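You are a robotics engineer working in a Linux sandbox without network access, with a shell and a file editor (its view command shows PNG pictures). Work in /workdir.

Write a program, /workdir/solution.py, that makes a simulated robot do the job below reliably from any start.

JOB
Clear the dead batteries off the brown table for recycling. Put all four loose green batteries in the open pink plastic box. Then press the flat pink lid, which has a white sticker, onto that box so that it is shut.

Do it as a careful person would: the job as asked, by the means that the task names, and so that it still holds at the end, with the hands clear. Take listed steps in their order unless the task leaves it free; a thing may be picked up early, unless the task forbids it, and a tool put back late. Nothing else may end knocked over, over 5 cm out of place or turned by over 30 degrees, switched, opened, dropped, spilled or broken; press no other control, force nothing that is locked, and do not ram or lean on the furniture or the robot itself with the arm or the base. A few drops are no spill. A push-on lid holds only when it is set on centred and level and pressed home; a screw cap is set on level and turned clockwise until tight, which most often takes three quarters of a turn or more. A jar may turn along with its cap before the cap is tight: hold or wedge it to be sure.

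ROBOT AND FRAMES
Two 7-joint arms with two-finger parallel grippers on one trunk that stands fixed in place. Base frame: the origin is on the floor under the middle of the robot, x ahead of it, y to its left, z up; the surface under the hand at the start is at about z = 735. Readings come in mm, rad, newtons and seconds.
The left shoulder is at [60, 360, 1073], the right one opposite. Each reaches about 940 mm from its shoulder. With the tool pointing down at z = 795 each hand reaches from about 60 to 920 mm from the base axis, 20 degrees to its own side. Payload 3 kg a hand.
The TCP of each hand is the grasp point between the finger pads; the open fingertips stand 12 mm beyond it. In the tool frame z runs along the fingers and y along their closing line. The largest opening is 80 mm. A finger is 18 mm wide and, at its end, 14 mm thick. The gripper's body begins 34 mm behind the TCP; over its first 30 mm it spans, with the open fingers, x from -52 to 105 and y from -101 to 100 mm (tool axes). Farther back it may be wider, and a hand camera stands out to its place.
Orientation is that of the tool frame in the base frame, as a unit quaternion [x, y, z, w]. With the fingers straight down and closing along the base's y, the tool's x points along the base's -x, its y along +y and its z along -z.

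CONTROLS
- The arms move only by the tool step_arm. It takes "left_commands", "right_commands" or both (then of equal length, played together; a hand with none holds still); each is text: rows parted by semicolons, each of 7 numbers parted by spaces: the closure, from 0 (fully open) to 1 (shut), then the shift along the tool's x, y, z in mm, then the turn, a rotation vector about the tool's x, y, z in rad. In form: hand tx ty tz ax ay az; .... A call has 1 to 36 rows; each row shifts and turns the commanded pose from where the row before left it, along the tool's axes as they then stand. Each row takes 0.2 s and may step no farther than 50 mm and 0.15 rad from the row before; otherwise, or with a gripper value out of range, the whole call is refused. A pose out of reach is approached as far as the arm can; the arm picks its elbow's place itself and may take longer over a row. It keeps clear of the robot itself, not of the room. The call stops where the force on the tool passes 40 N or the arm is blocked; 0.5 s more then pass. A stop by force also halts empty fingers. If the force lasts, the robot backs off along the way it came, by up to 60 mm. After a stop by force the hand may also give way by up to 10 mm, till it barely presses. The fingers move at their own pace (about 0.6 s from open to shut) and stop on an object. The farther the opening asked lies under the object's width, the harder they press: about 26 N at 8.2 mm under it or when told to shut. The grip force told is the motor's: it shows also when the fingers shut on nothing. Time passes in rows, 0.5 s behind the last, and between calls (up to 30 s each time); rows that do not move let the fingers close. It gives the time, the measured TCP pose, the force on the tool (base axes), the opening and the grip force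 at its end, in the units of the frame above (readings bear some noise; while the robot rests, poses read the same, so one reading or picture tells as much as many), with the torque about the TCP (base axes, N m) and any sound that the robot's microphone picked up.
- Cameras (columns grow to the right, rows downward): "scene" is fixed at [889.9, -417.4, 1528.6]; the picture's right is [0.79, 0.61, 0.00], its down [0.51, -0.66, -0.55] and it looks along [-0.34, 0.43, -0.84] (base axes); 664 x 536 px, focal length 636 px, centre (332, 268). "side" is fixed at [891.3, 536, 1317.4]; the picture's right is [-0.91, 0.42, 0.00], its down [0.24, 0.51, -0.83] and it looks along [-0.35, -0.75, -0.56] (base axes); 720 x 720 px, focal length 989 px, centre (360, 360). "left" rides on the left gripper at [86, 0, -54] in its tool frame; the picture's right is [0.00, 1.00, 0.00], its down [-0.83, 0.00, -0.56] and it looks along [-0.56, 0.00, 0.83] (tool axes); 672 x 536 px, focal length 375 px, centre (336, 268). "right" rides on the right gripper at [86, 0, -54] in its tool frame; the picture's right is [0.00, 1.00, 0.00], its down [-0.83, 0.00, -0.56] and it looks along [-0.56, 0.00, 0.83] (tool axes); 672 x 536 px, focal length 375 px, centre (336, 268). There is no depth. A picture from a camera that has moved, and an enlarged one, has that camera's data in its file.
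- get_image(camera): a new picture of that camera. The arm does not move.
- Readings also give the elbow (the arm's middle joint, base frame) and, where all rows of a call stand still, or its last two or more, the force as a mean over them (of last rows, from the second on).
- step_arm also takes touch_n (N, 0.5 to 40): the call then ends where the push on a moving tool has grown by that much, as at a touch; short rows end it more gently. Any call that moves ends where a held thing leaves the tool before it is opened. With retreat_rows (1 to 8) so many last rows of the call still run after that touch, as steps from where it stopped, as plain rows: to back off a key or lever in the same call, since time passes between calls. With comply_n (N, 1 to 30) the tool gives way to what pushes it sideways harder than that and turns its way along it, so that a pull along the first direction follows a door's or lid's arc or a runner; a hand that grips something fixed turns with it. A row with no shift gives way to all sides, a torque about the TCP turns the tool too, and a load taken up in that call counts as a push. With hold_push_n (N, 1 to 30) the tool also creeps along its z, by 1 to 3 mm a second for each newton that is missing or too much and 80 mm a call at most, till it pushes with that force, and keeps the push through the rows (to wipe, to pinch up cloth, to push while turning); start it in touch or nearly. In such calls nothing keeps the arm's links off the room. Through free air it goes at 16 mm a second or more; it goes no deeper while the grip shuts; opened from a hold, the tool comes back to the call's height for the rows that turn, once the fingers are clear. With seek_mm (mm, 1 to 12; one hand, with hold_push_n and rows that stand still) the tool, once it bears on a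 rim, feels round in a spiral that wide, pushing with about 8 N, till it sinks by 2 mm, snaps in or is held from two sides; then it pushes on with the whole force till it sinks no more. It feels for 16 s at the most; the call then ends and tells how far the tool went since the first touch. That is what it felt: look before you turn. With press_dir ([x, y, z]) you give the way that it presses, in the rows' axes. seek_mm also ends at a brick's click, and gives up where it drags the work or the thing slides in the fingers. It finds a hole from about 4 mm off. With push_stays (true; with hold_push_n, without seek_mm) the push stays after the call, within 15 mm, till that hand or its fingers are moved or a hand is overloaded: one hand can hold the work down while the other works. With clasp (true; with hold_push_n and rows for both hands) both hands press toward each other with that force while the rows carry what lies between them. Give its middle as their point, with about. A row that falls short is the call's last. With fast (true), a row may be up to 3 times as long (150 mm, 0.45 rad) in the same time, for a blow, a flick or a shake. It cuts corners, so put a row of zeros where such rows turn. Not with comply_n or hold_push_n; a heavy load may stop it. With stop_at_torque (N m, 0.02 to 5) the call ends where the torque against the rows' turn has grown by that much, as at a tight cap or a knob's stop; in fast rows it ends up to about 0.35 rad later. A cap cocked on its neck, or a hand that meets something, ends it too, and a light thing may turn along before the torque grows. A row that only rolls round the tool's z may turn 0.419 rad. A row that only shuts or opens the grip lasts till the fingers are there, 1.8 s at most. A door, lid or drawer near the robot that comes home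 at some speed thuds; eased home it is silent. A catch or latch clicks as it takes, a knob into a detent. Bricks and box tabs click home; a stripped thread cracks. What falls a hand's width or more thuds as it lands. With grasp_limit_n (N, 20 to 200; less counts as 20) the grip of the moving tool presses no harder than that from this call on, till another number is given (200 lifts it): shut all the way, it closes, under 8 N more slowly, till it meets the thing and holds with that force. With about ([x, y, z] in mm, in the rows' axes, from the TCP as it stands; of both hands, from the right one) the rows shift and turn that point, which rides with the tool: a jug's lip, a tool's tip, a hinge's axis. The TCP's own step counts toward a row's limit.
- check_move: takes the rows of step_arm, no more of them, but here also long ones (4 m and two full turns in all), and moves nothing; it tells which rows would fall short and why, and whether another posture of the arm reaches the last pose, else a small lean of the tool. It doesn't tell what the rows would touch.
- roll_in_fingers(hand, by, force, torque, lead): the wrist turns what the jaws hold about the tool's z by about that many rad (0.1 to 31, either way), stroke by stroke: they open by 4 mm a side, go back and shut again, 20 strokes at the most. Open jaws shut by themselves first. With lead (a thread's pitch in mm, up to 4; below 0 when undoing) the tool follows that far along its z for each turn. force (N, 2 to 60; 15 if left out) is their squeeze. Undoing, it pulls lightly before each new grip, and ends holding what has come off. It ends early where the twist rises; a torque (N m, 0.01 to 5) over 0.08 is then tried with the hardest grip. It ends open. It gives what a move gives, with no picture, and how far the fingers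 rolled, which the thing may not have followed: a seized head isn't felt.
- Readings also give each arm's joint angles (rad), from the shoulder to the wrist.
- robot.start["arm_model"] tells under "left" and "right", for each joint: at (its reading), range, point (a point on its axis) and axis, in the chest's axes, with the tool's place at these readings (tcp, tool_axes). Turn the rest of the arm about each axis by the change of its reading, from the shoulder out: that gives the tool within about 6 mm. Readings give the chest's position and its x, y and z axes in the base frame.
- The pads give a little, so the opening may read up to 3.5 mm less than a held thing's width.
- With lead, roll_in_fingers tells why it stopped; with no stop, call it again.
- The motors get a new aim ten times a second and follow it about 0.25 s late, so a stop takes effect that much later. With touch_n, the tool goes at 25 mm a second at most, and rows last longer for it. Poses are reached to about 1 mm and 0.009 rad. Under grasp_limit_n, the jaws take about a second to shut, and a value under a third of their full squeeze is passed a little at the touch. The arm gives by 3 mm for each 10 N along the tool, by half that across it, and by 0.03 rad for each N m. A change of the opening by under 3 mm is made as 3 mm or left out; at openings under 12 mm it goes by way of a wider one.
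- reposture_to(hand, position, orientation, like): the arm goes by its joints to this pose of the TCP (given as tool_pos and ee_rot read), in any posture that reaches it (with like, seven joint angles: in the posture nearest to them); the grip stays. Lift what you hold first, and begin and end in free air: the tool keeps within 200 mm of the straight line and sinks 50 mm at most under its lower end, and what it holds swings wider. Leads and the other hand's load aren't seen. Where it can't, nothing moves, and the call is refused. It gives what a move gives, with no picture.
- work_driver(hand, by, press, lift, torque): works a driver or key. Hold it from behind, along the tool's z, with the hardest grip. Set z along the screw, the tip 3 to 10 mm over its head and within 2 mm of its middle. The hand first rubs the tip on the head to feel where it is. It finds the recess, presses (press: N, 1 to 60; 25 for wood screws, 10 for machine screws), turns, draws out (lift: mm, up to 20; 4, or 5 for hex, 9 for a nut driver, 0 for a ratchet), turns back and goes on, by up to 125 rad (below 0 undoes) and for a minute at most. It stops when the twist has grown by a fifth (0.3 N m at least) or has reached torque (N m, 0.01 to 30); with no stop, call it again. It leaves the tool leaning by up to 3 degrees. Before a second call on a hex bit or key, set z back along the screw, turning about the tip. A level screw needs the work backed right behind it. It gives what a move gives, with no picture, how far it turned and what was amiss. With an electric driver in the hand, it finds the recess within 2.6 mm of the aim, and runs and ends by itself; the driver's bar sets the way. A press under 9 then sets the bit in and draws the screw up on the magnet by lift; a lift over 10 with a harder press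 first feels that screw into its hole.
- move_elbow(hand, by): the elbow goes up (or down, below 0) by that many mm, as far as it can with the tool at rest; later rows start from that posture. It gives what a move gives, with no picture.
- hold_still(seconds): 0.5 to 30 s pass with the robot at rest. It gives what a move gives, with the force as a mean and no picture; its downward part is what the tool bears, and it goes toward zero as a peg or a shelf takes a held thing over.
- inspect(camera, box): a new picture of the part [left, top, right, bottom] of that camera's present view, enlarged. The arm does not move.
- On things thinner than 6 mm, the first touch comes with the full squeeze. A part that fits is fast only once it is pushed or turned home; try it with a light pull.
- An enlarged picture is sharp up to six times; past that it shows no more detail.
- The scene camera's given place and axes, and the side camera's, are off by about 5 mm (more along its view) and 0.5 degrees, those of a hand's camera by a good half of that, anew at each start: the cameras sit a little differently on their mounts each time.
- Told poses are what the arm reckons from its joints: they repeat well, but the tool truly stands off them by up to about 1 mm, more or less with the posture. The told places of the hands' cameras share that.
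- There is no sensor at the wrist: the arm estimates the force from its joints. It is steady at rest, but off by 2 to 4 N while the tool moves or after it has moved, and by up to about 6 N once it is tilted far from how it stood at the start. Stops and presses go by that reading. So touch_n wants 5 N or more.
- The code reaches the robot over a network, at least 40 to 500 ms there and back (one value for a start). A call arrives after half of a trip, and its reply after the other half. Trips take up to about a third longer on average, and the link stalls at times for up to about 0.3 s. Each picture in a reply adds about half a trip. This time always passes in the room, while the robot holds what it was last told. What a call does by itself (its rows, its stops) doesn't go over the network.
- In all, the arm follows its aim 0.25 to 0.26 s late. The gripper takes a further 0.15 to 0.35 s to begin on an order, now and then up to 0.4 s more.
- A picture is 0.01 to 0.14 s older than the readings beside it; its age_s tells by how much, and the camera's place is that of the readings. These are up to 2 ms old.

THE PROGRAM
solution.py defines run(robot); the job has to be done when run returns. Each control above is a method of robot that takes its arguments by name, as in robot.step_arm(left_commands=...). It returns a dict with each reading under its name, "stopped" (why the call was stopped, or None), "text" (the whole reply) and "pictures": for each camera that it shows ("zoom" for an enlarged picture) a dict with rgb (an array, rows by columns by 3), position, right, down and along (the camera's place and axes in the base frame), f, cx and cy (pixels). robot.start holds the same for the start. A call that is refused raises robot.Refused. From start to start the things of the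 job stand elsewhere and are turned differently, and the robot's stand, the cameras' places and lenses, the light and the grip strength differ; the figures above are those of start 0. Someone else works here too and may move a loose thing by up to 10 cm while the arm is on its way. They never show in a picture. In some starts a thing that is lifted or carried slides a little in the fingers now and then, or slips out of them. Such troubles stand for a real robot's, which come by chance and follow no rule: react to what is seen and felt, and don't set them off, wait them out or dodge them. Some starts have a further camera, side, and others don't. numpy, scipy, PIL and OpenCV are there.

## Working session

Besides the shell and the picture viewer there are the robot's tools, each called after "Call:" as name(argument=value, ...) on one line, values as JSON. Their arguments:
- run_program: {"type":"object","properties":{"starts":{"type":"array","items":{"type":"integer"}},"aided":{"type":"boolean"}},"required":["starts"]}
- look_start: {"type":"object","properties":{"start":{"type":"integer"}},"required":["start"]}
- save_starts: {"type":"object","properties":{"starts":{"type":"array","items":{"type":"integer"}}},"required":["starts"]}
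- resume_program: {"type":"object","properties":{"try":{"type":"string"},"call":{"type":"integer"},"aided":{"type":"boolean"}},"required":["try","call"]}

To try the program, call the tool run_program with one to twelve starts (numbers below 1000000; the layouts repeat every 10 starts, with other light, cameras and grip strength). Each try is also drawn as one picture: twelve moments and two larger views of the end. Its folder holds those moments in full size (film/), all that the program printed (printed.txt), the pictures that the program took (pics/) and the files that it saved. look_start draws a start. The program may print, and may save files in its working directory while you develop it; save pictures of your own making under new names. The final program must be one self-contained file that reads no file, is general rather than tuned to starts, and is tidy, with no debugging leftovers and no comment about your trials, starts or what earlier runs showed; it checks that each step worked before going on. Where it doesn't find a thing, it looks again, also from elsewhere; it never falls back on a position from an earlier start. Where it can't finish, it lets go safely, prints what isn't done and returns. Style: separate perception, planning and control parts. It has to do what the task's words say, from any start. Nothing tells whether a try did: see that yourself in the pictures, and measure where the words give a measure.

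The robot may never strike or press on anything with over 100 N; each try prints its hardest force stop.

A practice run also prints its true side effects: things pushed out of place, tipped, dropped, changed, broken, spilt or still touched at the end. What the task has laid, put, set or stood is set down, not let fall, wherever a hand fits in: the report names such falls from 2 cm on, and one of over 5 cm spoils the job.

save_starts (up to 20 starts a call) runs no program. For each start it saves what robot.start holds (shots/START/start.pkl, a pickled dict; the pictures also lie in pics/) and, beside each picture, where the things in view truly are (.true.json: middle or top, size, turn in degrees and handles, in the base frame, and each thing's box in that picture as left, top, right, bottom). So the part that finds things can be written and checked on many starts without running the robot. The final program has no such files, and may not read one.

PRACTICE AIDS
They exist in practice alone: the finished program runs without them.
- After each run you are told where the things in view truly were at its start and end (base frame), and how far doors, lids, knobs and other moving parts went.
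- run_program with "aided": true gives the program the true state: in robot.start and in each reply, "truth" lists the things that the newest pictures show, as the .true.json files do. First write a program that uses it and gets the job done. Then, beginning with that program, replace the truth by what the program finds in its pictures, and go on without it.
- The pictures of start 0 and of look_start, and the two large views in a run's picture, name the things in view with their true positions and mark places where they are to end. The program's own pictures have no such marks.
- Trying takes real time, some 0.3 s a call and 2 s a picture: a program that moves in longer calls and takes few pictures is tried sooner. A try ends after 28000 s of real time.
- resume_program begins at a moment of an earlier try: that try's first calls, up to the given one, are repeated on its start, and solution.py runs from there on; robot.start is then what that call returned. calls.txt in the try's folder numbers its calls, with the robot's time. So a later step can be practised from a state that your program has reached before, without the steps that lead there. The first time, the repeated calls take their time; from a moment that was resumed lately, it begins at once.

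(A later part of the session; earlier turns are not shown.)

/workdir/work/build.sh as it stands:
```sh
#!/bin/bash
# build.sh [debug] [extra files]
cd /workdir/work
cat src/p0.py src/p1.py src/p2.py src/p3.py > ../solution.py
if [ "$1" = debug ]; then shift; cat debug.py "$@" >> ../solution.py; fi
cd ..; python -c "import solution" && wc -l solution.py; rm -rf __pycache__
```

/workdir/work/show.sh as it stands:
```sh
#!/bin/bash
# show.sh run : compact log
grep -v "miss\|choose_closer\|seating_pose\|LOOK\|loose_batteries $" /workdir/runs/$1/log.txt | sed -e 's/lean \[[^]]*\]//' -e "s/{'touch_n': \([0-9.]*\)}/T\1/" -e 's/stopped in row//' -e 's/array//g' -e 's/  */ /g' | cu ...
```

```bash
cd /workdir/work; ./show.sh 021_start35 170 | sed -n '/^ *8 /,/^ *14 /p'; ./show.sh 021_start35 170 | grep "under_lid\|TEST\|Looking\|free_place\|by_box"; ./show.sh 021_start35 170 | sed -n '/TEST bias (0/,$p' | grep -v find_hold
```

```text
 8 118.1s left n2 [658.3 19.9 821.9] yaw 32.6 gap 0.0/33N F [ 1.4 -0.3 -0.4] 
 9 121.4s left n25 [658.2 19.9 765. ] yaw 32.6 gap 0.0/33N F [ 1.4 0.5 -0.9] T6.0 14 (left hand): TOUCH 
 10 122.5s left n14 [658.3 19.6 765.1] yaw 32.6 gap 0.0/33N F [ 0.9 -0.3 -0.8] T6.0 3 (left hand): TOUCH 
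 11 125.9s left n14 [615.7 -29.8 764.9] yaw 32.6 gap 0.0/33N F [3.2 1.4 5.6] {'hold_push_n': 7.0} 
 12 127.0s left n3 [614. -30.3 795.8] yaw 32.7 gap 0.0/34N F [ 0.4 -0.4 -2.1] 
 13 129.8s left n11 [ 519.9 171.5 1049.1] yaw -0.2 gap 79.9/0N F [ 0. -0.2 0.5] 
 find_lid (729.5,199.0,89.7d q0.97) err[0.5 -1.0 -0.3d]
 find_box (622.8,-14.1,122.7d q1.00) err[0.2 0.9 -0.3d]
 15 133.1s right n9 [ 519.2 -169.6 1049.1] yaw -0.2 gap 79.7/0N F [-0.3 0.8 0.1] 
 find_lid (725.2,196.4,89.8d q0.98) err[4.8 -3.6 -0.2d]
 17 136.2s left n9 [400.4 401.1 999. ] yaw -0.1 gap 79.9/0N F [ 2.9 -2.3 -0.5] 
 18 138.7s right n9 [622.7 -14.2 842.3] yaw 32.7 gap 79.7/0N F [1.1 0.8 0.9] 
 find_box (622.7,-14.7,122.8d q1.00) err[0.0 0.4 -0.2d]
 batteries_in_box [25.9 -1.4]/1d/q0.93 [-50. -0.9]/1d/q0.85 [-32.8 1.1]/1d/q0.85 [-19.8 4. ]/0d/q0.64 TRUE [-23.5 2.9] z746 [-37.3 -0. ] z746 [26. -1.6] z746 [-51.4 -1.6]
 20 142.8s right n15 [ 398.7 -399.4 1001.1] yaw -0.1 gap 79.7/0N F [1.6 1.2 0.6] 
 21 146.6s left n16 [623.1 -14.5 792.2] yaw -57.1 gap 79.9/0N F [ 1.8 1.3 -2.2] 
 find_box (623.4,-15.2,122.7d q1.00) err[-0.4 0.3 -0.3d]
 23 149.1s left n8 [729.7 199.4 801.9] yaw -90.2 gap 79.9/0N F [ 0.2 -0.3 -0.9] 
 find_lid (729.9,199.4,89.8d q1.00) err[-0.6 -0.1 -0.2d]
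 grip_lid xy [727.9 199.4] open 80 width 74 room 2.9 slide 0
 25 150.4s left n2 [728.8 199.3 787.1] yaw -90.2 gap 79.9/0N F [ 0.7 -0.4 -0.9] 
 26 153.9s left n16 [729.1 200.4 747.4] yaw -90.2 gap 79.9/0N F [ 0.5 -0.7 -1.3] T6.0 15 (left hand): TOUCH 
 27 154.7s left n1 [729.1 199.9 747.5] yaw -90.2 gap 79.9/0N F [ 0.4 -0.9 -1.2] 
 28 155.8s left n1 [729.1 199.9 747.5] yaw -90.2 gap 73.1/21N F [ 0.3 -0.7 -1.2] 
 29 157.2s left n4 [728.5 199.7 792.2] yaw -90.2 gap 73.1/21N F [ 0.8 -0.2 -1.8] 
 find_hold base [-0.6 2.1 12.8] room [730.5 199.1 779.4] ypr [-90.3 -0.4 -0.8] (730.5,199.1,-90.3d q0.00) err[-0.9 -0.5 -0.3d][([729.0, 200.0, 781.0], 1)]
TEST belief shift 45 -30 0.2
 31 159.8s left n9 [667. -46.4 795.3] yaw -46.2 gap 73.1/21N F [ 1.6 -0.9 -1.3] 
 find_hold base [-0.7 2. 12.9] room [669. -45.3 782.5] ypr [-46.4 -0. -0.1] (669.0,-45.3,-46.4d q0.00) err[-0.9 -0.1 -0.4d][([667.0, -46.0, 785.0], 0)]
 box_under_lid (667.7,-47.1,134.5d q0.00) err[-54.1 10.2 11.5d]
Looking again, because the box is not where it was.
 free_place [765. 60.]
 33 162.2s left n8 [765.1 60.3 792.2] yaw -0.2 gap 73.1/20N F [ 0.6 -0.1 0.3] 
 34 166.7s left n19 [765.9 59.7 747.4] yaw 0.3 gap 73.1/21N F [ 0.6 -0.5 -1.1] T6.0 19 (left hand): TOUCH 
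 35 167.4s left n1 [764.6 59.8 748.1] yaw 0.3 gap 73.1/21N F [ 1.4 -0.5 -1.8] 
 36 168.6s left n1 [765.3 60.5 748.5] yaw 0.3 gap 79.9/0N F [ 1. -0.2 -1.3] 
 37 169.9s left n4 [765. 60. 802.3] yaw 0.3 gap 79.9/0N F [ 1.3 -1.4 -1.3] 
 38 173.9s left n17 [399.9 400.7 999.4] yaw 0.2 gap 79.9/0N F [ 1.6 -0.6 -0.1] 
 39 177.4s right n14 [668.1 -44.9 912.7] yaw -46.0 gap 79.7/0N F [-0.3 0.2 0.3] 
 find_lid_by_box (([765.8, 62.9, 734.5]), ([-179.5, -1. , -1. ])) TRUE [([765.0, 61.0, 737.0], 0.0, 1), ([623.0, -15.0, 751.0], 123.0, 0)]
 41 180.1s right n8 [ 519.5 -169.8 1049.9] yaw -0.0 gap 79.7/0N F [1.7 0.5 0.4] 
 find_lid (757.1,58.3,0.2d q1.00)
 find_box (619.9,-15.6,122.8d q1.00) err[3.1 -0.6 -0.2d]
 43 183.4s left n9 [ 519.9 169.7 1049.9] yaw 0.1 gap 79.9/0N F [1.2 0. 0.3] 
 find_lid (762.5,62.8,0.4d q0.95) err[2.5 -0.2 0.4d]
 45 186.5s left n9 [400. 400.5 999.9] yaw -0.0 gap 79.9/0N F [ 2.1 -1.2 -1.5] 
 46 188.9s right n9 [619.9 -15.6 842.4] yaw 32.9 gap 79.7/0N F [0. 0.7 0.1] 
 find_box (623.0,-14.9,122.8d q1.00) err[-0.1 0.1 -0.2d]
 batteries_in_box [26. -1.1]/0d/q0.94 [-50. -0.9]/0d/q0.85 [-32.8 1.2]/1d/q0.85 [-19.8 3.9]/1d/q0.65 TRUE [-23.2 3. ] z746 [-37. 0.1] z746 [26.3 -1.5] z746 [-51.1 -1.5] z
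 48 193.0s right n15 [ 398.6 -398.7 1001. ] yaw 0.1 gap 79.7/0N F [ 0.8 1.3 -0.4] 
 49 196.8s left n16 [622.3 -15.6 792.9] yaw -57.4 gap 79.9/0N F [-0.3 1. -1.3] 
 find_box (623.5,-15.3,122.6d q1.00) err[-0.5 0.3 -0.4d]
 51 199.3s left n9 [757. 58.4 803. ] yaw 0.5 gap 79.9/0N F [ 2. -0.1 0.9] 
 find_lid (765.8,62.7,0.1d q0.91) err[-0.8 -0.3 0.1d]
 grip_lid xy [765.8 60.7] open 80 width 74 room 2.9 slide 0
 53 200.6s left n2 [765.9 60.8 787.5] yaw -0.2 gap 79.9/0N F [1.4 1. 0.1] 
 54 204.1s left n16 [766.4 60.5 747.2] yaw -0.2 gap 79.9/0N F [ 1.1 -2.1 0.6] T6.0 14 (left hand): TOUCH 
 55 204.8s left n1 [766.4 60.4 747.2] yaw -0.2 gap 79.9/0N F [ 1.1 -2.1 0.5] 
 56 206.0s left n1 [765.8 61.2 747.3] yaw 0.3 gap 73.1/21N F [ 1.3 -2.3 1. ] 
 57 207.4s left n4 [765.9 60.5 792.4] yaw 0.2 gap 73.1/20N F [ 2. -2.3 -0.1] 
 find_hold base [ 0.5 2.1 12.7] room [765.4 62.6 779.7] ypr [ 0.2 -0.3 -0.8] (765.4,62.6,0.2d q0.00) err[-0.4 -0.4 0.2d][([765.0, 61.0, 782.0], 1)]
TEST belief shift 9 6 0.1
 59 209.9s left n9 [630.6 -11.7 795.5] yaw -51.4 gap 73.1/21N F [ 0.7 1.1 -0.4] 
 find_hold base [ 0.5 2. 12.7] room [632. -9.9 782.8] ypr [-51.8 0.2 -0.2] (632.0,-9.9,-51.8d q0.00) err[-0.3 0.2 0.2d][([630.0, -11.0, 785.0], 1)]
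 box_under_lid (634.5,-8.4,122.4d q0.00) err[-2.0 13.1 -0.6d]
Looking again, because the box is not where it was.
 free_place [747.5 75. ]
 61 212.4s left n9 [747.7 75.4 792.4] yaw -0.2 gap 73.1/20N F [ 2.2 -2. -0.8] 
 62 216.6s left n19 [747.9 75.1 747.4] yaw -0.2 gap 73.1/20N F [ 2.6 -1.4 -0.7] T6.0 18 (left hand): TOUCH 
 63 217.4s left n1 [747.2 74.7 747.9] yaw -0.2 gap 73.1/21N F [ 2.2 -1.4 -1.4] 
 64 218.5s left n1 [747.6 75.2 748.2] yaw -0.2 gap 79.9/0N F [ 1.8 -1.4 -1.7] 
 65 219.9s left n4 [747.3 74.9 802.2] yaw -0.2 gap 79.9/0N F [ 1.6 0.1 -1.1] 
 66 223.7s left n16 [399.1 400.1 998.9] yaw -0.2 gap 79.9/0N F [ 1.9 0.6 -1.7] 
 67 227.4s right n15 [630.3 -8.4 910.6] yaw -51.4 gap 79.7/0N F [ 1.8 -0.2 -0.4] 
 find_lid_by_box (([746.9, 77.9, 734.6]), ([179.9, -1.3, -1.8])) TRUE [([747.0, 75.0, 737.0], 0.0, 1), ([623.0, -15.0, 751.0], 123.0, 0)]
 69 230.1s right n8 [ 520.1 -169.8 1050.8] yaw 0.1 gap 79.7/0N F [2.1 0.3 0.1] 
 find_lid (741.0,74.4,-0.2d q0.99)
 find_box (619.9,-15.4,122.8d q1.00) err[3.1 -0.4 -0.2d]
 71 233.4s left n9 [ 520. 170. 1050.] yaw -0.2 gap 79.9/0N F [ 2.8 -1. -2. ] 
 find_lid (745.2,77.4,-0.2d q0.96) err[1.8 0.4 -0.2d]
 73 236.5s left n9 [399.4 399.8 999.4] yaw 0.2 gap 79.9/0N F [ 2. 2. -0.6] 
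 74 238.9s right n9 [620.6 -16.1 842.3] yaw 32.8 gap 79.7/0N F [0.5 1.1 1.2] 
 find_box (622.8,-14.8,122.8d q1.00) err[-0.0 0.3 -0.2d]
 batteries_in_box [25.9 -0.6]/1d/q0.93 [-50.3 0.3]/-2d/q0.85 [-33.6 1. ]/-4d/q0.86 [-20.3 2.5]/-1d/q0.72 TRUE [-23.4 3. ] z746 [-37.2 -0. ] z746 [26.1 -1.5] z746 [-51.3 -
 76 243.0s right n15 [ 399.8 -399.3 999.8] yaw -0.2 gap 79.7/0N F [1.5 1.1 0.9] 
 77 246.9s left n16 [623.1 -15. 792.6] yaw -57.2 gap 79.9/0N F [ 1.6 -0.1 -0.2] 
 find_box (623.5,-15.4,122.7d q1.00) err[-0.6 0.2 -0.3d]
 79 249.5s left n9 [741.2 75.2 801.8] yaw -0.2 gap 79.9/0N F [ 1.9 -1.9 -0.4] 
 find_lid (747.5,77.3,-0.5d q0.95) err[-0.5 0.3 -0.5d]
 grip_lid xy [747.4 75.3] open 80 width 74 room 2.9 slide 0
 81 250.8s left n2 [747.6 75.7 787.4] yaw -0.2 gap 79.9/0N F [ 1.9 -1.2 -0.1] 
 82 254.1s left n16 [747.9 75.3 747.3] yaw -0.3 gap 79.9/0N F [ 0. -0.5 2. ] T6.0 14 (left hand): TOUCH 
 83 254.9s left n1 [747.9 75.3 747.4] yaw -0.3 gap 79.9/0N F [-0.2 -0.5 2.1] 
 84 256.1s left n1 [747.9 75.3 747.4] yaw -0.2 gap 73.1/21N F [ 0.2 -0.5 1.5] 
 85 257.4s left n4 [748. 75.6 792. ] yaw -0.3 gap 73.1/20N F [ 1.3 -0.5 -0.1] 
 find_hold base [ 0.5 2.1 12.8] room [747.5 77.7 779.2] ypr [-0.3 -0.3 -0.7] (747.5,77.7,-0.3d q0.00) err[-0.5 -0.3 -0.3d][([747.0, 76.0, 781.0], 1)]
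 87 260.0s left n9 [621.6 -17.3 795.7] yaw -57.4 gap 73.1/21N F [ 3.1 -0.3 -1.4] 
 find_hold base [ 0.4 2. 12.8] room [623.2 -15.7 782.9] ypr [-57.5 -0. -0.2] (623.2,-15.7,-57.5d q0.00) err[-0.9 0.0 -0.5d][([621.0, -16.0, 785.0], 0)]
 box_under_lid (623.2,-15.1,122.6d q0.77) err[-0.2 0.1 -0.4d]
TEST bias (0, 4.0)
 89 261.1s left n2 [618.7 -19. 786.8] yaw -57.2 gap 73.1/21N F [ 1.8 -0.6 0.1] 
 90 263.8s left n11 [618.5 -19.8 778.9] yaw -57.2 gap 73.1/21N F [ 0.6 -1.9 1.4] T6.0 11 (left hand): TOUCH 
 91 266.3s left n15 [618.3 -19.6 778.4] yaw -57.2 gap 73.1/21N F [ 0.3 -1.7 1.8] T18.0 9 (left hand): TOUCH 
 92 267.1s left n1 [618.4 -19.6 778.7] yaw -57.2 gap 73.1/21N F [ 0.4 -1.5 1.2] 
 93 270.9s left n25 [621.5 -20.6 777.6] yaw -57.0 gap 73.1/20N F [-1.1 -0.7 3.7] T30.0 16 (left hand): TOUCH 
 94 271.6s left n1 [621.6 -20.7 777.6] yaw -57.1 gap 73.1/20N F [-0.6 -0.8 3.4] 
 95 272.6s left n2 [621.3 -20.7 790.9] yaw -57.1 gap 73.1/21N F [0.6 0.1 0.8] 
 96 273.6s left n2 [621.2 -17.3 796.3] yaw -57.1 gap 73.1/20N F [ 1.5 0.4 -0.3] 
 find_hold base [ 0.6 2. 11.5] room [622.7 -15.5 784.8] ypr [-57.4 0. -1.3] (622.7,-15.5,-57.4d q0.00) err[-0.5 -0.3 -0.4d][([621.0, -16.0, 787.0], 1)]
 box_under_lid (626.3,-17.1,122.5d q0.80) err[-0.2 0.2 -0.5d]
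 98 274.7s left n2 [624.6 -19.1 795.5] yaw -57.1 gap 73.1/21N F [ 0.4 -0.3 0.2] 
 find_hold base [ 0.6 2. 11.5] room [626.3 -17.1 784.1] ypr [-57.4 0.2 0. ] (626.3,-17.1,-57.4d q0.00) err[-0.5 0.4 -0.4d][([624.0, -18.0, 786.0], 1)]
 box_under_lid (626.4,-17.1,122.5d q0.78) err[-0.3 0.3 -0.5d]
TEST bias (4.5, 0)
100 275.9s left n2 [621.7 -13.9 786. ] yaw -57.1 gap 73.1/20N F [ 2.3 -0.7 0.6] 
101 278.4s left n11 [621.3 -14.2 777.4] yaw -57.1 gap 73.1/20N F [1.5 1.1 1.8] T6.0 10 (left hand): TOUCH 
102 281.3s left n15 [622.2 -15. 776.6] yaw -57.0 gap 73.1/21N F [2.4 0.7 1.6] T18.0 11 (left hand): TOUCH 
103 282.0s left n1 [621.7 -14.7 776.7] yaw -57.1 gap 73.1/20N F [2.5 0.3 2.9] 
104 286.0s left n25 [624.2 -16.2 774.7] yaw -57.2 gap 73.1/20N F [ 2.1 -0.6 2.5] T30.0 17 (left hand): TOUCH 
105 286.7s left n1 [624.5 -16. 774.8] yaw -57.2 gap 73.1/20N F [ 2.3 -0.3 1.3] 
106 287.7s left n2 [624.1 -15.8 791.8] yaw -57.2 gap 73.1/21N F [ 2.3 0. -1.4] 
107 288.6s left n2 [625.2 -19.2 795.9] yaw -57.2 gap 73.1/21N F [ 2.7 0.3 -1.1] 
 find_hold base [1.2 2. 8. ] room [626.5 -16.9 788. ] ypr [-57.4 0.3 -0.9] (626.5,-16.9,-57.4d q0.00) err[-0.8 -0.7 -0.4d][([625.0, -17.0, 790.0], 1)]
 box_under_lid (627.8,-18.3,122.4d q0.79) err[-0.2 -0.3 -0.6d]
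109 289.8s left n2 [626.8 -20.7 795.6] yaw -57.6 gap 73.1/21N F [ 2. 1.4 -0.6] 
 find_hold base [1.2 2. 8. ] room [628.2 -18.4 787.7] ypr [-57.8 -0.1 0. ] (628.2,-18.4,-57.8d q0.00) err[-0.7 0.2 0.2d][([626.0, -19.0, 790.0], 0)]
 box_under_lid (628.1,-18.3,122.4d q0.80) err[-0.3 -0.1 -0.6d]
111 290.9s left n2 [627.8 -21.9 782.5] yaw -57.1 gap 73.1/20N F [ 0.5 0.2 -1.1] 
112 293.4s left n11 [627.4 -22.5 775.4] yaw -57.1 gap 73.1/21N F [ 0.8 -0.6 0.7] T6.0 9 (left hand): TOUCH 
113 296.1s left n15 [627.7 -22.5 773.9] yaw -57.5 gap 73.1/20N F [ 0.6 -1.8 1.7] T18.0 11 (left hand): TOUCH ['heard: snap']
114 296.9s left n1 [626.9 -21.4 773.8] yaw -57.5 gap 73.1/20N F [ 1.1 -1.6 0.8] 
115 298.1s left n1 [627. -21.4 773.7] yaw -57.5 gap 79.9/0N F [ 1.2 -1.4 0.5] 
116 299.3s left n3 [627.4 -22. 801.8] yaw -57.5 gap 79.9/0N F [ 2.4 0.1 -1.8] 
117 300.4s left n3 [627.7 -18.1 842. ] yaw -57.5 gap 79.9/0N F [ 0.5 -1.2 -0.8] 
 find_lid_by_box (([628.8, -18.2, 765.6]), ([121.9, 0.6, -0.3])) TRUE [([627.0, -19.0, 768.0], -58.0, 0), ([629.0, -18.0, 751.0], 122.0, 0)]
119 304.5s left n16 [ 399. 399.3 1001.1] yaw 0.2 gap 79.9/0N F [ 2.3 -1.5 -1.8] 
120 308.3s right n16 [634. -6.3 823.1] yaw 32.3 gap 0.0/34N F [ 1.6 0.1 -0.9] 
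121 312.0s right n18 [634.6 -6.9 782.3] yaw 32.3 gap 0.0/33N F [0.9 0.7 1.9] T6.0 16 (right hand): TOUCH 
122 314.4s right n9 [662.2 24.5 781.8] yaw 32.3 gap 0.0/33N F [-1. -1.8 8.4] {'hold_push_n': 7.0} 
123 315.6s right n3 [662. 24.9 813.8] yaw 32.3 gap 0.0/33N F [ 1.7 0.5 -0.6] 
124 319.5s right n17 [ 399.9 -399.4 1001.4] yaw -0.1 gap 0.0/33N F [1.6 1. 1. ] 
Done.
TEST belief shift 45 -30 0.2
 box_under_lid (667.7,-47.1,134.5d q0.00) err[-54.1 10.2 11.5d]
Looking again, because the box is not where it was.
 free_place [765. 60.]
 find_lid_by_box (([765.8, 62.9, 734.5]), ([-179.5, -1. , -1. ])) TRUE [([765.0, 61.0, 737.0], 0.0, 1), ([623.0, -15.0, 751.0], 123.0, 0)]
TEST belief shift 9 6 0.1
 box_under_lid (634.5,-8.4,122.4d q0.00) err[-2.0 13.1 -0.6d]
Looking again, because the box is not where it was.
 free_place [747.5 75. ]
 find_lid_by_box (([746.9, 77.9, 734.6]), ([179.9, -1.3, -1.8])) TRUE [([747.0, 75.0, 737.0], 0.0, 1), ([623.0, -15.0, 751.0], 123.0, 0)]
 box_under_lid (623.2,-15.1,122.6d q0.77) err[-0.2 0.1 -0.4d]
TEST bias (0, 4.0)
 box_under_lid (626.3,-17.1,122.5d q0.80) err[-0.2 0.2 -0.5d]
 box_under_lid (626.4,-17.1,122.5d q0.78) err[-0.3 0.3 -0.5d]
TEST bias (4.5, 0)
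 box_under_lid (627.8,-18.3,122.4d q0.79) err[-0.2 -0.3 -0.6d]
 box_under_lid (628.1,-18.3,122.4d q0.80) err[-0.3 -0.1 -0.6d]
 find_lid_by_box (([628.8, -18.2, 765.6]), ([121.9, 0.6, -0.3])) TRUE [([627.0, -19.0, 768.0], -58.0, 0), ([629.0, -18.0, 751.0], 122.0, 0)]
TEST bias (0, 4.0)
 89 261.1s left n2 [618.7 -19. 786.8] yaw -57.2 gap 73.1/21N F [ 1.8 -0.6 0.1] 
 90 263.8s left n11 [618.5 -19.8 778.9] yaw -57.2 gap 73.1/21N F [ 0.6 -1.9 1.4] T6.0 11 (left hand): TOUCH 
 91 266.3s left n15 [618.3 -19.6 778.4] yaw -57.2 gap 73.1/21N F [ 0.3 -1.7 1.8] T18.0 9 (left hand): TOUCH 
 92 267.1s left n1 [618.4 -19.6 778.7] yaw -57.2 gap 73.1/21N F [ 0.4 -1.5 1.2] 
 93 270.9s left n25 [621.5 -20.6 777.6] yaw -57.0 gap 73.1/20N F [-1.1 -0.7 3.7] T30.0 16 (left hand): TOUCH 
 94 271.6s left n1 [621.6 -20.7 777.6] yaw -57.1 gap 73.1/20N F [-0.6 -0.8 3.4] 
 95 272.6s left n2 [621.3 -20.7 790.9] yaw -57.1 gap 73.1/21N F [0.6 0.1 0.8] 
 96 273.6s left n2 [621.2 -17.3 796.3] yaw -57.1 gap 73.1/20N F [ 1.5 0.4 -0.3] 
 box_under_lid (626.3,-17.1,122.5d q0.80) err[-0.2 0.2 -0.5d]
 98 274.7s left n2 [624.6 -19.1 795.5] yaw -57.1 gap 73.1/21N F [ 0.4 -0.3 0.2] 
 box_under_lid (626.4,-17.1,122.5d q0.78) err[-0.3 0.3 -0.5d]
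TEST bias (4.5, 0)
100 275.9s left n2 [621.7 -13.9 786. ] yaw -57.1 gap 73.1/20N F [ 2.3 -0.7 0.6] 
101 278.4s left n11 [621.3 -14.2 777.4] yaw -57.1 gap 73.1/20N F [1.5 1.1 1.8] T6.0 10 (left hand): TOUCH 
102 281.3s left n15 [622.2 -15. 776.6] yaw -57.0 gap 73.1/21N F [2.4 0.7 1.6] T18.0 11 (left hand): TOUCH 
103 282.0s left n1 [621.7 -14.7 776.7] yaw -57.1 gap 73.1/20N F [2.5 0.3 2.9] 
104 286.0s left n25 [624.2 -16.2 774.7] yaw -57.2 gap 73.1/20N F [ 2.1 -0.6 2.5] T30.0 17 (left hand): TOUCH 
105 286.7s left n1 [624.5 -16. 774.8] yaw -57.2 gap 73.1/20N F [ 2.3 -0.3 1.3] 
106 287.7s left n2 [624.1 -15.8 791.8] yaw -57.2 gap 73.1/21N F [ 2.3 0. -1.4] 
107 288.6s left n2 [625.2 -19.2 795.9] yaw -57.2 gap 73.1/21N F [ 2.7 0.3 -1.1] 
 box_under_lid (627.8,-18.3,122.4d q0.79) err[-0.2 -0.3 -0.6d]
109 289.8s left n2 [626.8 -20.7 795.6] yaw -57.6 gap 73.1/21N F [ 2. 1.4 -0.6] 
 box_under_lid (628.1,-18.3,122.4d q0.80) err[-0.3 -0.1 -0.6d]
111 290.9s left n2 [627.8 -21.9 782.5] yaw -57.1 gap 73.1/20N F [ 0.5 0.2 -1.1] 
112 293.4s left n11 [627.4 -22.5 775.4] yaw -57.1 gap 73.1/21N F [ 0.8 -0.6 0.7] T6.0 9 (left hand): TOUCH 
113 296.1s left n15 [627.7 -22.5 773.9] yaw -57.5 gap 73.1/20N F [ 0.6 -1.8 1.7] T18.0 11 (left hand): TOUCH ['heard: snap']
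114 296.9s left n1 [626.9 -21.4 773.8] yaw -57.5 gap 73.1/20N F [ 1.1 -1.6 0.8] 
115 298.1s left n1 [627. -21.4 773.7] yaw -57.5 gap 79.9/0N F [ 1.2 -1.4 0.5] 
116 299.3s left n3 [627.4 -22. 801.8] yaw -57.5 gap 79.9/0N F [ 2.4 0.1 -1.8] 
117 300.4s left n3 [627.7 -18.1 842. ] yaw -57.5 gap 79.9/0N F [ 0.5 -1.2 -0.8] 
 find_lid_by_box (([628.8, -18.2, 765.6]), ([121.9, 0.6, -0.3])) TRUE [([627.0, -19.0, 768.0], -58.0, 0), ([629.0, -18.0, 751.0], 122.0, 0)]
119 304.5s left n16 [ 399. 399.3 1001.1] yaw 0.2 gap 79.9/0N F [ 2.3 -1.5 -1.8] 
120 308.3s right n16 [634. -6.3 823.1] yaw 32.3 gap 0.0/34N F [ 1.6 0.1 -0.9] 
121 312.0s right n18 [634.6 -6.9 782.3] yaw 32.3 gap 0.0/33N F [0.9 0.7 1.9] T6.0 16 (right hand): TOUCH 
122 314.4s right n9 [662.2 24.5 781.8] yaw 32.3 gap 0.0/33N F [-1. -1.8 8.4] {'hold_push_n': 7.0} 
123 315.6s right n3 [662. 24.9 813.8] yaw 32.3 gap 0.0/33N F [ 1.7 0.5 -0.6] 
124 319.5s right n17 [ 399.9 -399.4 1001.4] yaw -0.1 gap 0.0/33N F [1.6 1. 1. ] 
Done.
```

```bash
cd /workdir/work; ./build.sh debug
```

```text
1568 solution.py
```

Call:
run_program(starts=[40,41,42,43,44,45,46,47,48,49,50,51], aided=true)

```text
start 40: the program ran to its end; ended at 173 s after 105 calls; force stops 1, the hardest at 40 N; side effects: none; picture: runs/022_start40/film.png
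truly, at the start (base frame, mm): battery middle [646.0, -209.0, 742.0], turned -70.0 degrees; plastic box middle [756.0, -105.0, 751.0], turned 170.0 degrees; battery middle [641.0, 76.0, 742.0], turned -20.0 degrees; battery middle [783.0, -198.0, 742.0], turned -45.0 degrees; battery middle [595.0, -20.0, 742.0], turned -90.0 degrees; cross screwdriver middle [800.0, 260.0, 750.0], turned -20.0 degrees; box lid middle [778.0, 100.0, 737.0], turned -90.0 degrees
truly, at the end (base frame, mm): battery middle [810.0, -114.0, 746.0], turned -10.0 degrees; plastic box middle [760.0, -105.0, 751.0], turned 170.0 degrees; battery middle [780.0, -108.0, 746.0], turned 170.0 degrees; battery middle [734.0, -102.0, 746.0], turned -10.0 degrees; battery middle [794.0, -111.0, 746.0], turned -10.0 degrees
105 Done.

start 41: the program ran to its end; ended at 191 s after 109 calls; force stops 0; side effects: none; picture: runs/022_start41/film.png
truly, at the start (base frame, mm): battery middle [546.0, -159.0, 742.0], turned -70.0 degrees; plastic box middle [787.0, -185.0, 751.0], turned -165.0 degrees; battery middle [541.0, 126.0, 742.0], turned -20.0 degrees; battery middle [683.0, -148.0, 742.0], turned -45.0 degrees; battery middle [495.0, 30.0, 742.0], turned -90.0 degrees; box lid middle [678.0, 150.0, 737.0], turned -90.0 degrees; cross screwdriver middle [700.0, 310.0, 750.0], turned -20.0 degrees
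truly, at the end (base frame, mm): battery middle [741.0, -196.0, 746.0], turned 15.0 degrees; plastic box middle [789.0, -184.0, 751.0], turned -165.0 degrees; battery middle [815.0, -178.0, 746.0], turned 15.0 degrees; battery middle [785.0, -186.0, 746.0], turned 16.0 degrees; battery middle [755.0, -194.0, 746.0], turned 15.0 degrees; cross screwdriver middle [700.0, 310.0, 750.0], turned -20.0 degrees
109 Done.

start 42: the program ran to its end; ended at 168 s after 93 calls; force stops 0; side effects: none; picture: runs/022_start42/film.png
truly, at the start (base frame, mm): battery middle [546.0, -159.0, 742.0], turned -70.0 degrees; plastic box middle [580.0, -23.0, 751.0], turned -94.0 degrees; battery middle [541.0, 126.0, 742.0], turned -20.0 degrees; battery middle [683.0, -148.0, 742.0], turned -45.0 degrees; battery middle [495.0, 30.0, 742.0], turned -90.0 degrees; cross screwdriver middle [700.0, 310.0, 750.0], turned -20.0 degrees; box lid middle [678.0, 150.0, 737.0], turned -90.0 degrees
truly, at the end (base frame, mm): battery middle [577.0, -72.0, 746.0], turned -93.0 degrees; plastic box middle [581.0, -21.0, 751.0], turned -93.0 degrees; battery middle [581.0, 4.0, 746.0], turned -93.0 degrees; battery middle [579.0, -38.0, 746.0], turned -93.0 degrees; battery middle [580.0, -57.0, 746.0], turned -93.0 degrees; cross screwdriver middle [700.0, 310.0, 750.0], turned -20.0 degrees
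93 Done.

start 43: the program ran to its end; ended at 192 s after 106 calls; force stops 0; side effects: none; picture: runs/022_start43/film.png
truly, at the start (base frame, mm): battery middle [596.0, -209.0, 742.0], turned -70.0 degrees; plastic box middle [828.0, 118.0, 751.0], turned 87.0 degrees; battery middle [591.0, 76.0, 742.0], turned -20.0 degrees; battery middle [733.0, -198.0, 742.0], turned -45.0 degrees; battery middle [545.0, -20.0, 742.0], turned -90.0 degrees; cross screwdriver middle [750.0, 260.0, 750.0], turned -20.0 degrees; box lid middle [728.0, 100.0, 737.0], turned -90.0 degrees
truly, at the end (base frame, mm): battery middle [828.0, 109.0, 746.0], turned -93.0 degrees; plastic box middle [828.0, 117.0, 751.0], turned 87.0 degrees; battery middle [827.0, 68.0, 746.0], turned 87.0 degrees; battery middle [830.0, 142.0, 746.0], turned -93.0 degrees; battery middle [828.0, 85.0, 746.0], turned -93.0 degrees; cross screwdriver middle [750.0, 260.0, 750.0], turned -20.0 degrees
106 Done.

start 44: the program ran to its end; ended at 158 s after 105 calls; force stops 0; side effects: none; picture: runs/022_start44/film.png
truly, at the start (base frame, mm): battery middle [596.0, -159.0, 742.0], turned -70.0 degrees; plastic box middle [608.0, -73.0, 751.0], turned -23.0 degrees; battery middle [591.0, 126.0, 742.0], turned -20.0 degrees; battery middle [733.0, -148.0, 742.0], turned -45.0 degrees; battery middle [545.0, 30.0, 742.0], turned -90.0 degrees; cross screwdriver middle [750.0, 310.0, 750.0], turned -20.0 degrees; box lid middle [728.0, 150.0, 737.0], turned -90.0 degrees
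truly, at the end (base frame, mm): battery middle [647.0, -88.0, 746.0], turned -24.0 degrees; plastic box middle [607.0, -71.0, 751.0], turned -24.0 degrees; battery middle [585.0, -63.0, 746.0], turned -24.0 degrees; battery middle [609.0, -73.0, 746.0], turned -24.0 degrees; battery middle [626.0, -78.0, 746.0], turned -24.0 degrees; cross screwdriver middle [750.0, 310.0, 750.0], turned -20.0 degrees
83 Looking again, because something slipped out of the left hand.
105 Done.

start 45: the program ran to its end; ended at 187 s after 114 calls; force stops 0; side effects: none; picture: runs/022_start45/film.png
truly, at the start (base frame, mm): battery middle [596.0, -109.0, 742.0], turned -70.0 degrees; plastic box middle [662.0, 33.0, 751.0], turned 123.0 degrees; battery middle [591.0, 176.0, 742.0], turned -20.0 degrees; battery middle [733.0, -98.0, 742.0], turned -45.0 degrees; battery middle [545.0, 80.0, 742.0], turned -90.0 degrees; cross screwdriver middle [750.0, 360.0, 750.0], turned -20.0 degrees; box lid middle [728.0, 200.0, 737.0], turned -90.0 degrees
truly, at the end (base frame, mm): battery middle [666.0, 27.0, 746.0], turned -57.0 degrees; plastic box middle [663.0, 32.0, 751.0], turned 123.0 degrees; battery middle [682.0, 0.0, 746.0], turned -57.0 degrees; battery middle [649.0, 53.0, 746.0], turned -57.0 degrees; battery middle [691.0, -11.0, 746.0], turned 123.0 degrees; cross screwdriver middle [750.0, 360.0, 750.0], turned -20.0 degrees
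82 Looking again, because something slipped out of the left hand.
114 Done.

start 46: the program ran to its end; ended at 145 s after 93 calls; force stops 0; side effects: none; picture: runs/022_start46/film.png
truly, at the start (base frame, mm): battery middle [596.0, -159.0, 742.0], turned -70.0 degrees; plastic box middle [618.0, -88.0, 751.0], turned 0.0 degrees; battery middle [591.0, 126.0, 742.0], turned -20.0 degrees; battery middle [733.0, -148.0, 742.0], turned -45.0 degrees; battery middle [545.0, 30.0, 742.0], turned -90.0 degrees; box lid middle [728.0, 150.0, 737.0], turned -90.0 degrees; cross screwdriver middle [750.0, 310.0, 750.0], turned -20.0 degrees
truly, at the end (base frame, mm): battery middle [567.0, -87.0, 746.0], turned 0.0 degrees; plastic box middle [618.0, -88.0, 751.0], turned 0.0 degrees; battery middle [644.0, -88.0, 746.0], turned 0.0 degrees; battery middle [605.0, -88.0, 746.0], turned 0.0 degrees; battery middle [581.0, -87.0, 746.0], turned 0.0 degrees; cross screwdriver middle [750.0, 310.0, 750.0], turned -20.0 degrees; box lid middle [618.0, -90.0, 768.0], turned 0.0 degrees
93 Done.

start 47: the program ran to its end; ended at 142 s after 92 calls; force stops 0; side effects: none; picture: runs/022_start47/film.png
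truly, at the start (base frame, mm): battery middle [546.0, -109.0, 742.0], turned -70.0 degrees; plastic box middle [632.0, 22.0, 751.0], turned -144.0 degrees; battery middle [541.0, 176.0, 742.0], turned -20.0 degrees; battery middle [683.0, -98.0, 742.0], turned -45.0 degrees; battery middle [495.0, 80.0, 742.0], turned -90.0 degrees; cross screwdriver middle [700.0, 360.0, 750.0], turned -20.0 degrees; box lid middle [678.0, 200.0, 737.0], turned -90.0 degrees; box lid middle [936.0, -56.0, 768.0], turned -91.0 degrees; pencil middle [928.0, -56.0, 743.0], turned -91.0 degrees; plastic box middle [938.0, -56.0, 751.0], turned -91.0 degrees; pencil middle [946.0, -56.0, 743.0], turned -91.0 degrees
truly, at the end (base frame, mm): battery middle [625.0, 16.0, 746.0], turned -145.0 degrees; plastic box middle [632.0, 21.0, 751.0], turned -144.0 degrees; battery middle [591.0, -9.0, 746.0], turned -144.0 degrees; battery middle [653.0, 35.0, 746.0], turned 36.0 degrees; battery middle [604.0, 0.0, 746.0], turned -144.0 degrees; cross screwdriver middle [700.0, 360.0, 750.0], turned -20.0 degrees
92 Done.

start 48: the program ran to its end; ended at 180 s after 102 calls; force stops 0; side effects: none; picture: runs/022_start48/film.png
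truly, at the start (base frame, mm): battery middle [546.0, -159.0, 742.0], turned -70.0 degrees; plastic box middle [780.0, -6.0, 751.0], turned 65.0 degrees; battery middle [541.0, 126.0, 742.0], turned -20.0 degrees; battery middle [683.0, -148.0, 742.0], turned -45.0 degrees; battery middle [495.0, 30.0, 742.0], turned -90.0 degrees; box lid middle [678.0, 150.0, 737.0], turned -90.0 degrees; cross screwdriver middle [700.0, 310.0, 750.0], turned -20.0 degrees
truly, at the end (base frame, mm): battery middle [760.0, 7.0, 746.0], turned -115.0 degrees; plastic box middle [763.0, 13.0, 751.0], turned 65.0 degrees; battery middle [742.0, -34.0, 746.0], turned -115.0 degrees; battery middle [773.0, 37.0, 746.0], turned -115.0 degrees; battery middle [747.0, -20.0, 746.0], turned 65.0 degrees; cross screwdriver middle [700.0, 310.0, 750.0], turned -20.0 degrees
102 Done.

start 49: the program ran to its end; ended at 172 s after 95 calls; force stops 0; side effects: none; picture: runs/022_start49/film.png
truly, at the start (base frame, mm): battery middle [596.0, -159.0, 742.0], turned -70.0 degrees; plastic box middle [724.0, 17.0, 751.0], turned -126.0 degrees; battery middle [591.0, 126.0, 742.0], turned -20.0 degrees; battery middle [733.0, -148.0, 742.0], turned -45.0 degrees; battery middle [545.0, 30.0, 742.0], turned -90.0 degrees; cross screwdriver middle [750.0, 310.0, 750.0], turned -20.0 degrees; box lid middle [728.0, 150.0, 737.0], turned -90.0 degrees
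truly, at the end (base frame, mm): battery middle [694.0, -24.0, 746.0], turned 54.0 degrees; plastic box middle [725.0, 17.0, 751.0], turned -126.0 degrees; battery middle [739.0, 39.0, 746.0], turned -126.0 degrees; battery middle [715.0, 5.0, 746.0], turned -126.0 degrees; battery middle [704.0, -11.0, 746.0], turned -126.0 degrees
95 Done.

start 50: the program ran to its end; ended at 177 s after 105 calls; force stops 0; side effects: none; picture: runs/022_start50/film.png
truly, at the start (base frame, mm): battery middle [646.0, -209.0, 742.0], turned -70.0 degrees; plastic box middle [756.0, -105.0, 751.0], turned 170.0 degrees; battery middle [641.0, 76.0, 742.0], turned -20.0 degrees; battery middle [783.0, -198.0, 742.0], turned -45.0 degrees; battery middle [595.0, -20.0, 742.0], turned -90.0 degrees; cross screwdriver middle [800.0, 260.0, 750.0], turned -20.0 degrees; box lid middle [778.0, 100.0, 737.0], turned -90.0 degrees
truly, at the end (base frame, mm): battery middle [808.0, -113.0, 746.0], turned -10.0 degrees; plastic box middle [758.0, -104.0, 751.0], turned 170.0 degrees; battery middle [777.0, -108.0, 746.0], turned -10.0 degrees; battery middle [732.0, -101.0, 746.0], turned -10.0 degrees; battery middle [794.0, -111.0, 746.0], turned -10.0 degrees
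105 Done.

start 51: the program ran to its end; ended at 252 s after 155 calls; force stops 0; side effects: none; picture: runs/022_start51/film.png
truly, at the start (base frame, mm): battery middle [546.0, -159.0, 742.0], turned -70.0 degrees; plastic box middle [787.0, -185.0, 751.0], turned -165.0 degrees; battery middle [541.0, 126.0, 742.0], turned -20.0 degrees; battery middle [683.0, -148.0, 742.0], turned -45.0 degrees; battery middle [495.0, 30.0, 742.0], turned -90.0 degrees; box lid middle [678.0, 150.0, 737.0], turned -90.0 degrees; cross screwdriver middle [700.0, 310.0, 750.0], turned -20.0 degrees; box lid middle [926.0, 76.0, 763.0], turned -88.0 degrees; eraser middle [928.0, 110.0, 745.0], turned -84.0 degrees; plastic box middle [928.0, 76.0, 748.0], turned -88.0 degrees
truly, at the end (base frame, mm): battery middle [738.0, -199.0, 746.0], turned 16.0 degrees; plastic box middle [787.0, -185.0, 751.0], turned -164.0 degrees; battery middle [813.0, -180.0, 746.0], turned 16.0 degrees; battery middle [778.0, -188.0, 746.0], turned 16.0 degrees; battery middle [751.0, -194.0, 746.0], turned -164.0 degrees; cross screwdriver middle [700.0, 310.0, 750.0], turned -20.0 degrees
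99 Looking again, because something slipped out of the right hand.
121 Looking again, because something slipped out of the right hand.
155 Done.
```

```bash
cd /workdir/work; grep -h -B4 -A6 "40 N\|passed\|blocked" ../runs/022_start40/log.txt | cut -c1-220 | head -30; echo; for s in 44 45 51; do echo == $s; grep -B3 -A4 "slipped" ../runs/022_start$s/log.txt | grep -v "seating\|LOOK" | cut -c1-200; done; grep -h "snap" ../runs/022_start*/log.txt | cut -c1-150
```

```text
  7 LOOK right
       loose_batteries (646.7,-208.6,-159.8d q0.94) err[-0.8 0.1 0.2d]
       grip_battery xy [ 646.7 -208.6] open 32 width 14 room 9.0 slide 0
  8  11.8s right n2  [ 646.6 -209.2  787. ] yaw 20.1 lean [-0.1  0.1] gap 31.9/0N F [1.5 1.8 1.5]   
  9  15.2s right n18 [ 646.3 -209.   747.3] yaw 20.1 lean [-0.1 -0. ] gap 31.9/0N F [1.6 0.9 0.6] {'touch_n': 6.0} stopped in row 15 (right hand): the force on the tool passed its limit at 40 N (the readings are from aft
 10  15.9s right n1  [ 646.4 -209.3  748.4] yaw 20.1 lean [-0.1  0.1] gap 31.9/0N F [1.4 2.4 1. ]   
 11  17.1s right n1  [ 646.3 -209.3  748.3] yaw 20.1 lean [-0.1  0.1] gap 13.0/42N F [1.6 2.6 0.9]   
 12  18.6s right n4  [ 646.4 -209.5  792. ] yaw 20.0 lean [-0.1  0.1] gap 13.0/42N F [ 1.2  1.3 -0.1]   
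       plan_slot [-26. -26.]
 13  21.2s right n10 [ 777.8 -111.1  791.8] yaw 79.8 lean [0.1 0.1] gap 13.0/42N F [1.5 0.  0.8]   
 14 LOOK right

== 44
       find_hold base [-0.3  2.  12.6] room [729.1 148.4 779.8] ypr [-89.9  -0.2  -0.9] (729.1,148.4,-89.9d q0.00) err[-1.6 0.1 0.1d][([727.0, 150.0, 782.0], 1)]
 83 125.6s left  n11 [608.1 -75.6 794.9] yaw -23.0 lean [0.2 1.1] gap 65.3/0N F [ 1.4  0.7 -0.3]  stopped in row 11 (left hand): the held thing left the tool 
Looking again, because something slipped out of the left hand.
       choose_closer ('right', 0.0, np.True_)
 84 129.6s left  n17 [400.  400.2 999.3] yaw -0.1 lean [-0.  -0.2] gap 69.5/0N F [2.1 0.5 0.1]   
 85 132.8s right n13 [609.9 -72.4 912.3] yaw -22.8 lean [-0.1 -0.1] gap 79.7/0N F [-0.3 -0.6  0.1]   
== 45
 80 131.3s left  n1  [728.3 199.6 747.3] yaw -90.4 lean [-0.  -0.2] gap 80.0/0N F [ 0.1 -0.3  0.9]   
 81 132.4s left  n1  [727.8 200.  747.4] yaw -89.8 lean [ 0.1 -0.1] gap 73.1/22N F [ 0.1 -0.7  0.7]   
 82 133.8s left  n4  [727.6 200.1 791.6] yaw -89.8 lean [ 0.1 -0.1] gap 67.2/0N F [-0.2 -0.4  0.1]  stopped in row 4 (left hand): the held thing left the tool 
Looking again, because something slipped out of the left hand.
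       choose_closer ('left', 0.0, np.True_)
 83 136.1s left  n8  [662.8  30.7 912.6] yaw -57.1 lean [-0.1  0.1] gap 80.0/0N F [0.6 0.7 0.2]   
       find_lid_by_box None TRUE [([715.0, 199.0, 737.0], -90.0, 1), ([663.0, 32.0, 751.0], 123.0, 0)]
== 51
       find_hold base [ 0.2 -2.  12.6] room [642.5 135.6 779.6] ypr [90.1  0.   0.5] (642.5,135.6,90.1d q0.00) err[-0.6 -1.5 0.1d][([639.0, 135.0, 780.0], 1)]
 99 164.7s right n12 [692.2  24.6 794.2] yaw 63.6 lean [0. 0.] gap 69.3/0N F [-0.2 -0.1  0.1]  stopped in row 4 (right hand): the held thing left the tool 
Looking again, because something slipped out of the right hand.
       choose_closer ('right', 0.0, np.True_)
100 167.2s right n9  [ 788.4 -185.9  913. ] yaw 14.3 lean [0.1 0.1] gap 80.0/0N F [ 0.  -0.4  0. ]   
       find_lid_by_box None TRUE [([661.0, 87.0, 737.0], -101.0, 1), ([787.0, -185.0, 751.0], -165.0, 0)]
--
       find_hold base [ 0.4 -2.  12.8] room [664.4  87.5 778.8] ypr [78.2  0.1  0.7] (664.4,87.5,78.2d q0.00) err[-1.1 -1.2 -0.8d][([661.0, 87.0, 779.0], 1)]
121 200.8s right n10 [736.8 -73.9 794.2] yaw 40.3 lean [ 0.1 -0.2] gap 69.1/0N F [-0.1 -0.9  1.2]  stopped in row 6 (right hand): the held thing left the tool 
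Looking again, because something slipped out of the right hand.
       choose_closer ('right', 0.0, np.True_)
122 202.6s right n6  [ 788.6 -185.9  912.1] yaw 14.4 lean [-0.3  0.2] gap 80.0/0N F [-0.4 -0.2 -0.5]   
       find_lid_by_box None TRUE [([701.0, -1.0, 737.0], -122.0, 1), ([787.0, -185.0, 751.0], -165.0, 0)]
 99 163.7s right n15 [ 761.7 -102.8  778.4] yaw -10.1 lean [ 0.6 -0.9] gap 73.0/20N F [0.5 0.5 1.4] {'touch_n': 18.0} stopped in row 13 (right hand): 
103 181.5s right n15 [ 789.5 -181.9  777.8] yaw 14.4 lean [0.9 0. ] gap 73.0/20N F [1.2 0.2 1.7] {'touch_n': 18.0} stopped in row 12 (right hand): TOU
 87 157.2s left  n15 [580.  -22.3 776.4] yaw -93.1 lean [ 1.3 -0.4] gap 73.1/20N F [ 0.6 -1.4  0.3] {'touch_n': 18.0} stopped in row 13 (left hand): T
100 181.4s left  n15 [827.7 117.5 779.7] yaw -93.0 lean [ 1.6 -4.8] gap 73.0/19N F [-0.7 -0.8  1.3] {'touch_n': 18.0} stopped in row 13 (left hand): T
 99 150.1s right n15 [607.2 -73.8 775.9] yaw -22.8 lean [0.4 0.2] gap 73.1/19N F [ 0.8 -0.5  1.1] {'touch_n': 18.0} stopped in row 13 (right hand): TO
108 177.7s left  n15 [662.3  29.8 778.8] yaw -57.1 lean [1.  0.2] gap 73.1/21N F [ 0.2 -0.3  0.7] {'touch_n': 18.0} stopped in row 11 (left hand): TOU
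 87 136.8s left  n15 [619.4 -90.5 776.4] yaw 0.0 lean [0.5 0.9] gap 73.1/17N F [ 2.  -0.6  1.4] {'touch_n': 18.0} stopped in row 13 (left hand): TOUCH
 86 134.4s left  n15 [633.8  18.8 777.6] yaw 36.7 lean [-0.4  0.6] gap 73.1/18N F [ 1.1 -1.5  0.2] {'touch_n': 18.0} stopped in row 11 (left hand): TO
 96 170.3s left  n15 [761.9  13.2 778.8] yaw -114.4 lean [ 0.9 -0.4] gap 73.1/20N F [-0.8  1.5  2.5] {'touch_n': 18.0} stopped in row 12 (left hand): 
 89 162.2s left  n15 [722.5  16.7 778.7] yaw -126.3 lean [ 0.9 -0.7] gap 73.1/20N F [-0.1 -0.6  2.4] {'touch_n': 18.0} stopped in row 11 (left hand): 
 99 167.8s right n15 [ 759.6 -101.8  778.8] yaw -9.6 lean [-0.1 -0.8] gap 73.1/18N F [ 2.6 -0.1 -0.1] {'touch_n': 18.0} stopped in row 12 (right hand)
149 243.9s right n15 [ 790.2 -182.9  779.5] yaw 14.5 lean [ 1.1 -0.7] gap 73.3/16N F [-1.3  0.9  1.8] {'touch_n': 18.0} stopped in row 13 (right hand)
```

```bash
cd /workdir/work; sed -n 8,11p ../runs/022_start40/calls.txt | cut -c1-300; for s in 40 41 42 43 44 45 46 47 48 49 50 51; do echo "$s: $(grep INHAND ../runs/022_start$s/log.txt | sed -e 's/ *INHAND//' -e 's/  */ /g' | tr '\n' ' ')"; done; grep -l "passed its limit" ../runs/*/log.txt ../runs/*/printed.txt; grep -h "n1[0-9] .*747\.[0-9]\].*touch_n" ../runs/022_start40/log.txt | cut -c1-170
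```

```text
8 11.8 s step_arm
9 15.2 s step_arm
10 15.9 s step_arm
11 17.1 s step_arm
40:  [-0.1 -0.2 5.8] tilt 90  [0.1 0.2 6.1] tilt 90  [-1. 0.4 6.6] tilt 90  [0.2 0.5 6.2] tilt 90 
41:  [ 0.8 -0.6 6.1] tilt 90  [0.3 0.2 6.1] tilt 90  [1. 0.7 6.1] tilt 90  [ 0.1 -0.5 5.9] tilt 90 
42:  [ 0.8 -0.2 5.3] tilt 90  [0.7 0.6 6.4] tilt 90  [ 1.5 -0.4 6.2] tilt 90  [1.5 0.2 6.3] tilt 90 
43:  [ 1.1 -0.2 6. ] tilt 95  [1.8 0. 6.1] tilt 98  [ 1.1 -0. 6.3] tilt 98  [ 0.7 -0.2 6. ] tilt 98 
44:  [-0.2 0.7 8. ] tilt 91  [-0.9 0.4 6. ] tilt 90  [0.3 0.6 6. ] tilt 90  [-0.3 0.8 6.3] tilt 90 
45:  [-0. -0.5 5.7] tilt 90  [-0. 0.2 8.3] tilt 90  [ 0.5 -0.2 6. ] tilt 90  [ 0.3 -0. 6.4] tilt 90 
46:  [-0.2 -0.5 5.7] tilt 91  [0.2 0.1 6. ] tilt 90  [ 0.3 -0.6 5.1] tilt 90  [0.1 0.1 6.4] tilt 90 
47:  [-0.1 0.2 7.6] tilt 90  [0.2 0.1 6.5] tilt 90  [0.2 0. 5. ] tilt 89  [-0.4 0.7 6.3] tilt 90 
48:  [ 0.3 -0.4 5.9] tilt 90  [0.8 0.4 5.9] tilt 90  [ 0.3 -0.1 6.7] tilt 90  [ 0.8 -0.3 8.6] tilt 90 
49:  [0.2 0.1 6.1] tilt 90  [0.4 0.5 5.5] tilt 90  [ 0.6 -0.3 6. ] tilt 90  [ 0.1 -0.4 6.6] tilt 90 
50:  [ 0.7 -0.5 6.7] tilt 90  [-0.4 0.7 6.9] tilt 91  [-0.2 0.1 6.4] tilt 90  [ 0.8 -0.3 7.6] tilt 90 
51:  [0.3 0.9 8.2] tilt 90  [ 2.5 -0.8 9.7] tilt 92  [0.6 0.6 9.5] tilt 92  [-0.7 1.4 7.6] tilt 90 
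../runs/022_start40/log.txt
../runs/009_start20/printed.txt
../runs/010_start22/printed.txt
../runs/011_start28/printed.txt
../runs/011_start29/printed.txt
  9  15.2s right n18 [ 646.3 -209.   747.3] yaw 20.1 lean [-0.1 -0. ] gap 31.9/0N F [1.6 0.9 0.6] {'touch_n': 6.0} stopped in row 15 (right hand): the force on the tool p
 25  39.2s right n18 [594.9 -20.3 747.2] yaw -0.1 lean [0. 0.] gap 31.9/0N F [ 0.3 -0.2  0.9] {'touch_n': 6.0} stopped in row 16 (right hand): TOUCH 
 42  65.3s right n18 [641.3  76.  747.4] yaw 69.8 lean [-0.  -0.2] gap 31.9/0N F [0.5 0.8 0. ] {'touch_n': 6.0} stopped in row 17 (right hand): TOUCH 
 59  89.8s right n18 [ 782.9 -198.1  747.2] yaw 44.8 lean [0. 0.] gap 31.9/0N F [0.4 1.4 0.3] {'touch_n': 6.0} stopped in row 17 (right hand): TOUCH 
 90 150.2s right n16 [701.4  71.6 747.4] yaw 90.2 lean [-0.   0.2] gap 79.6/0N F [0.4 0.8 1.2] {'touch_n': 6.0} stopped in row 16 (right hand): TOUCH 
```

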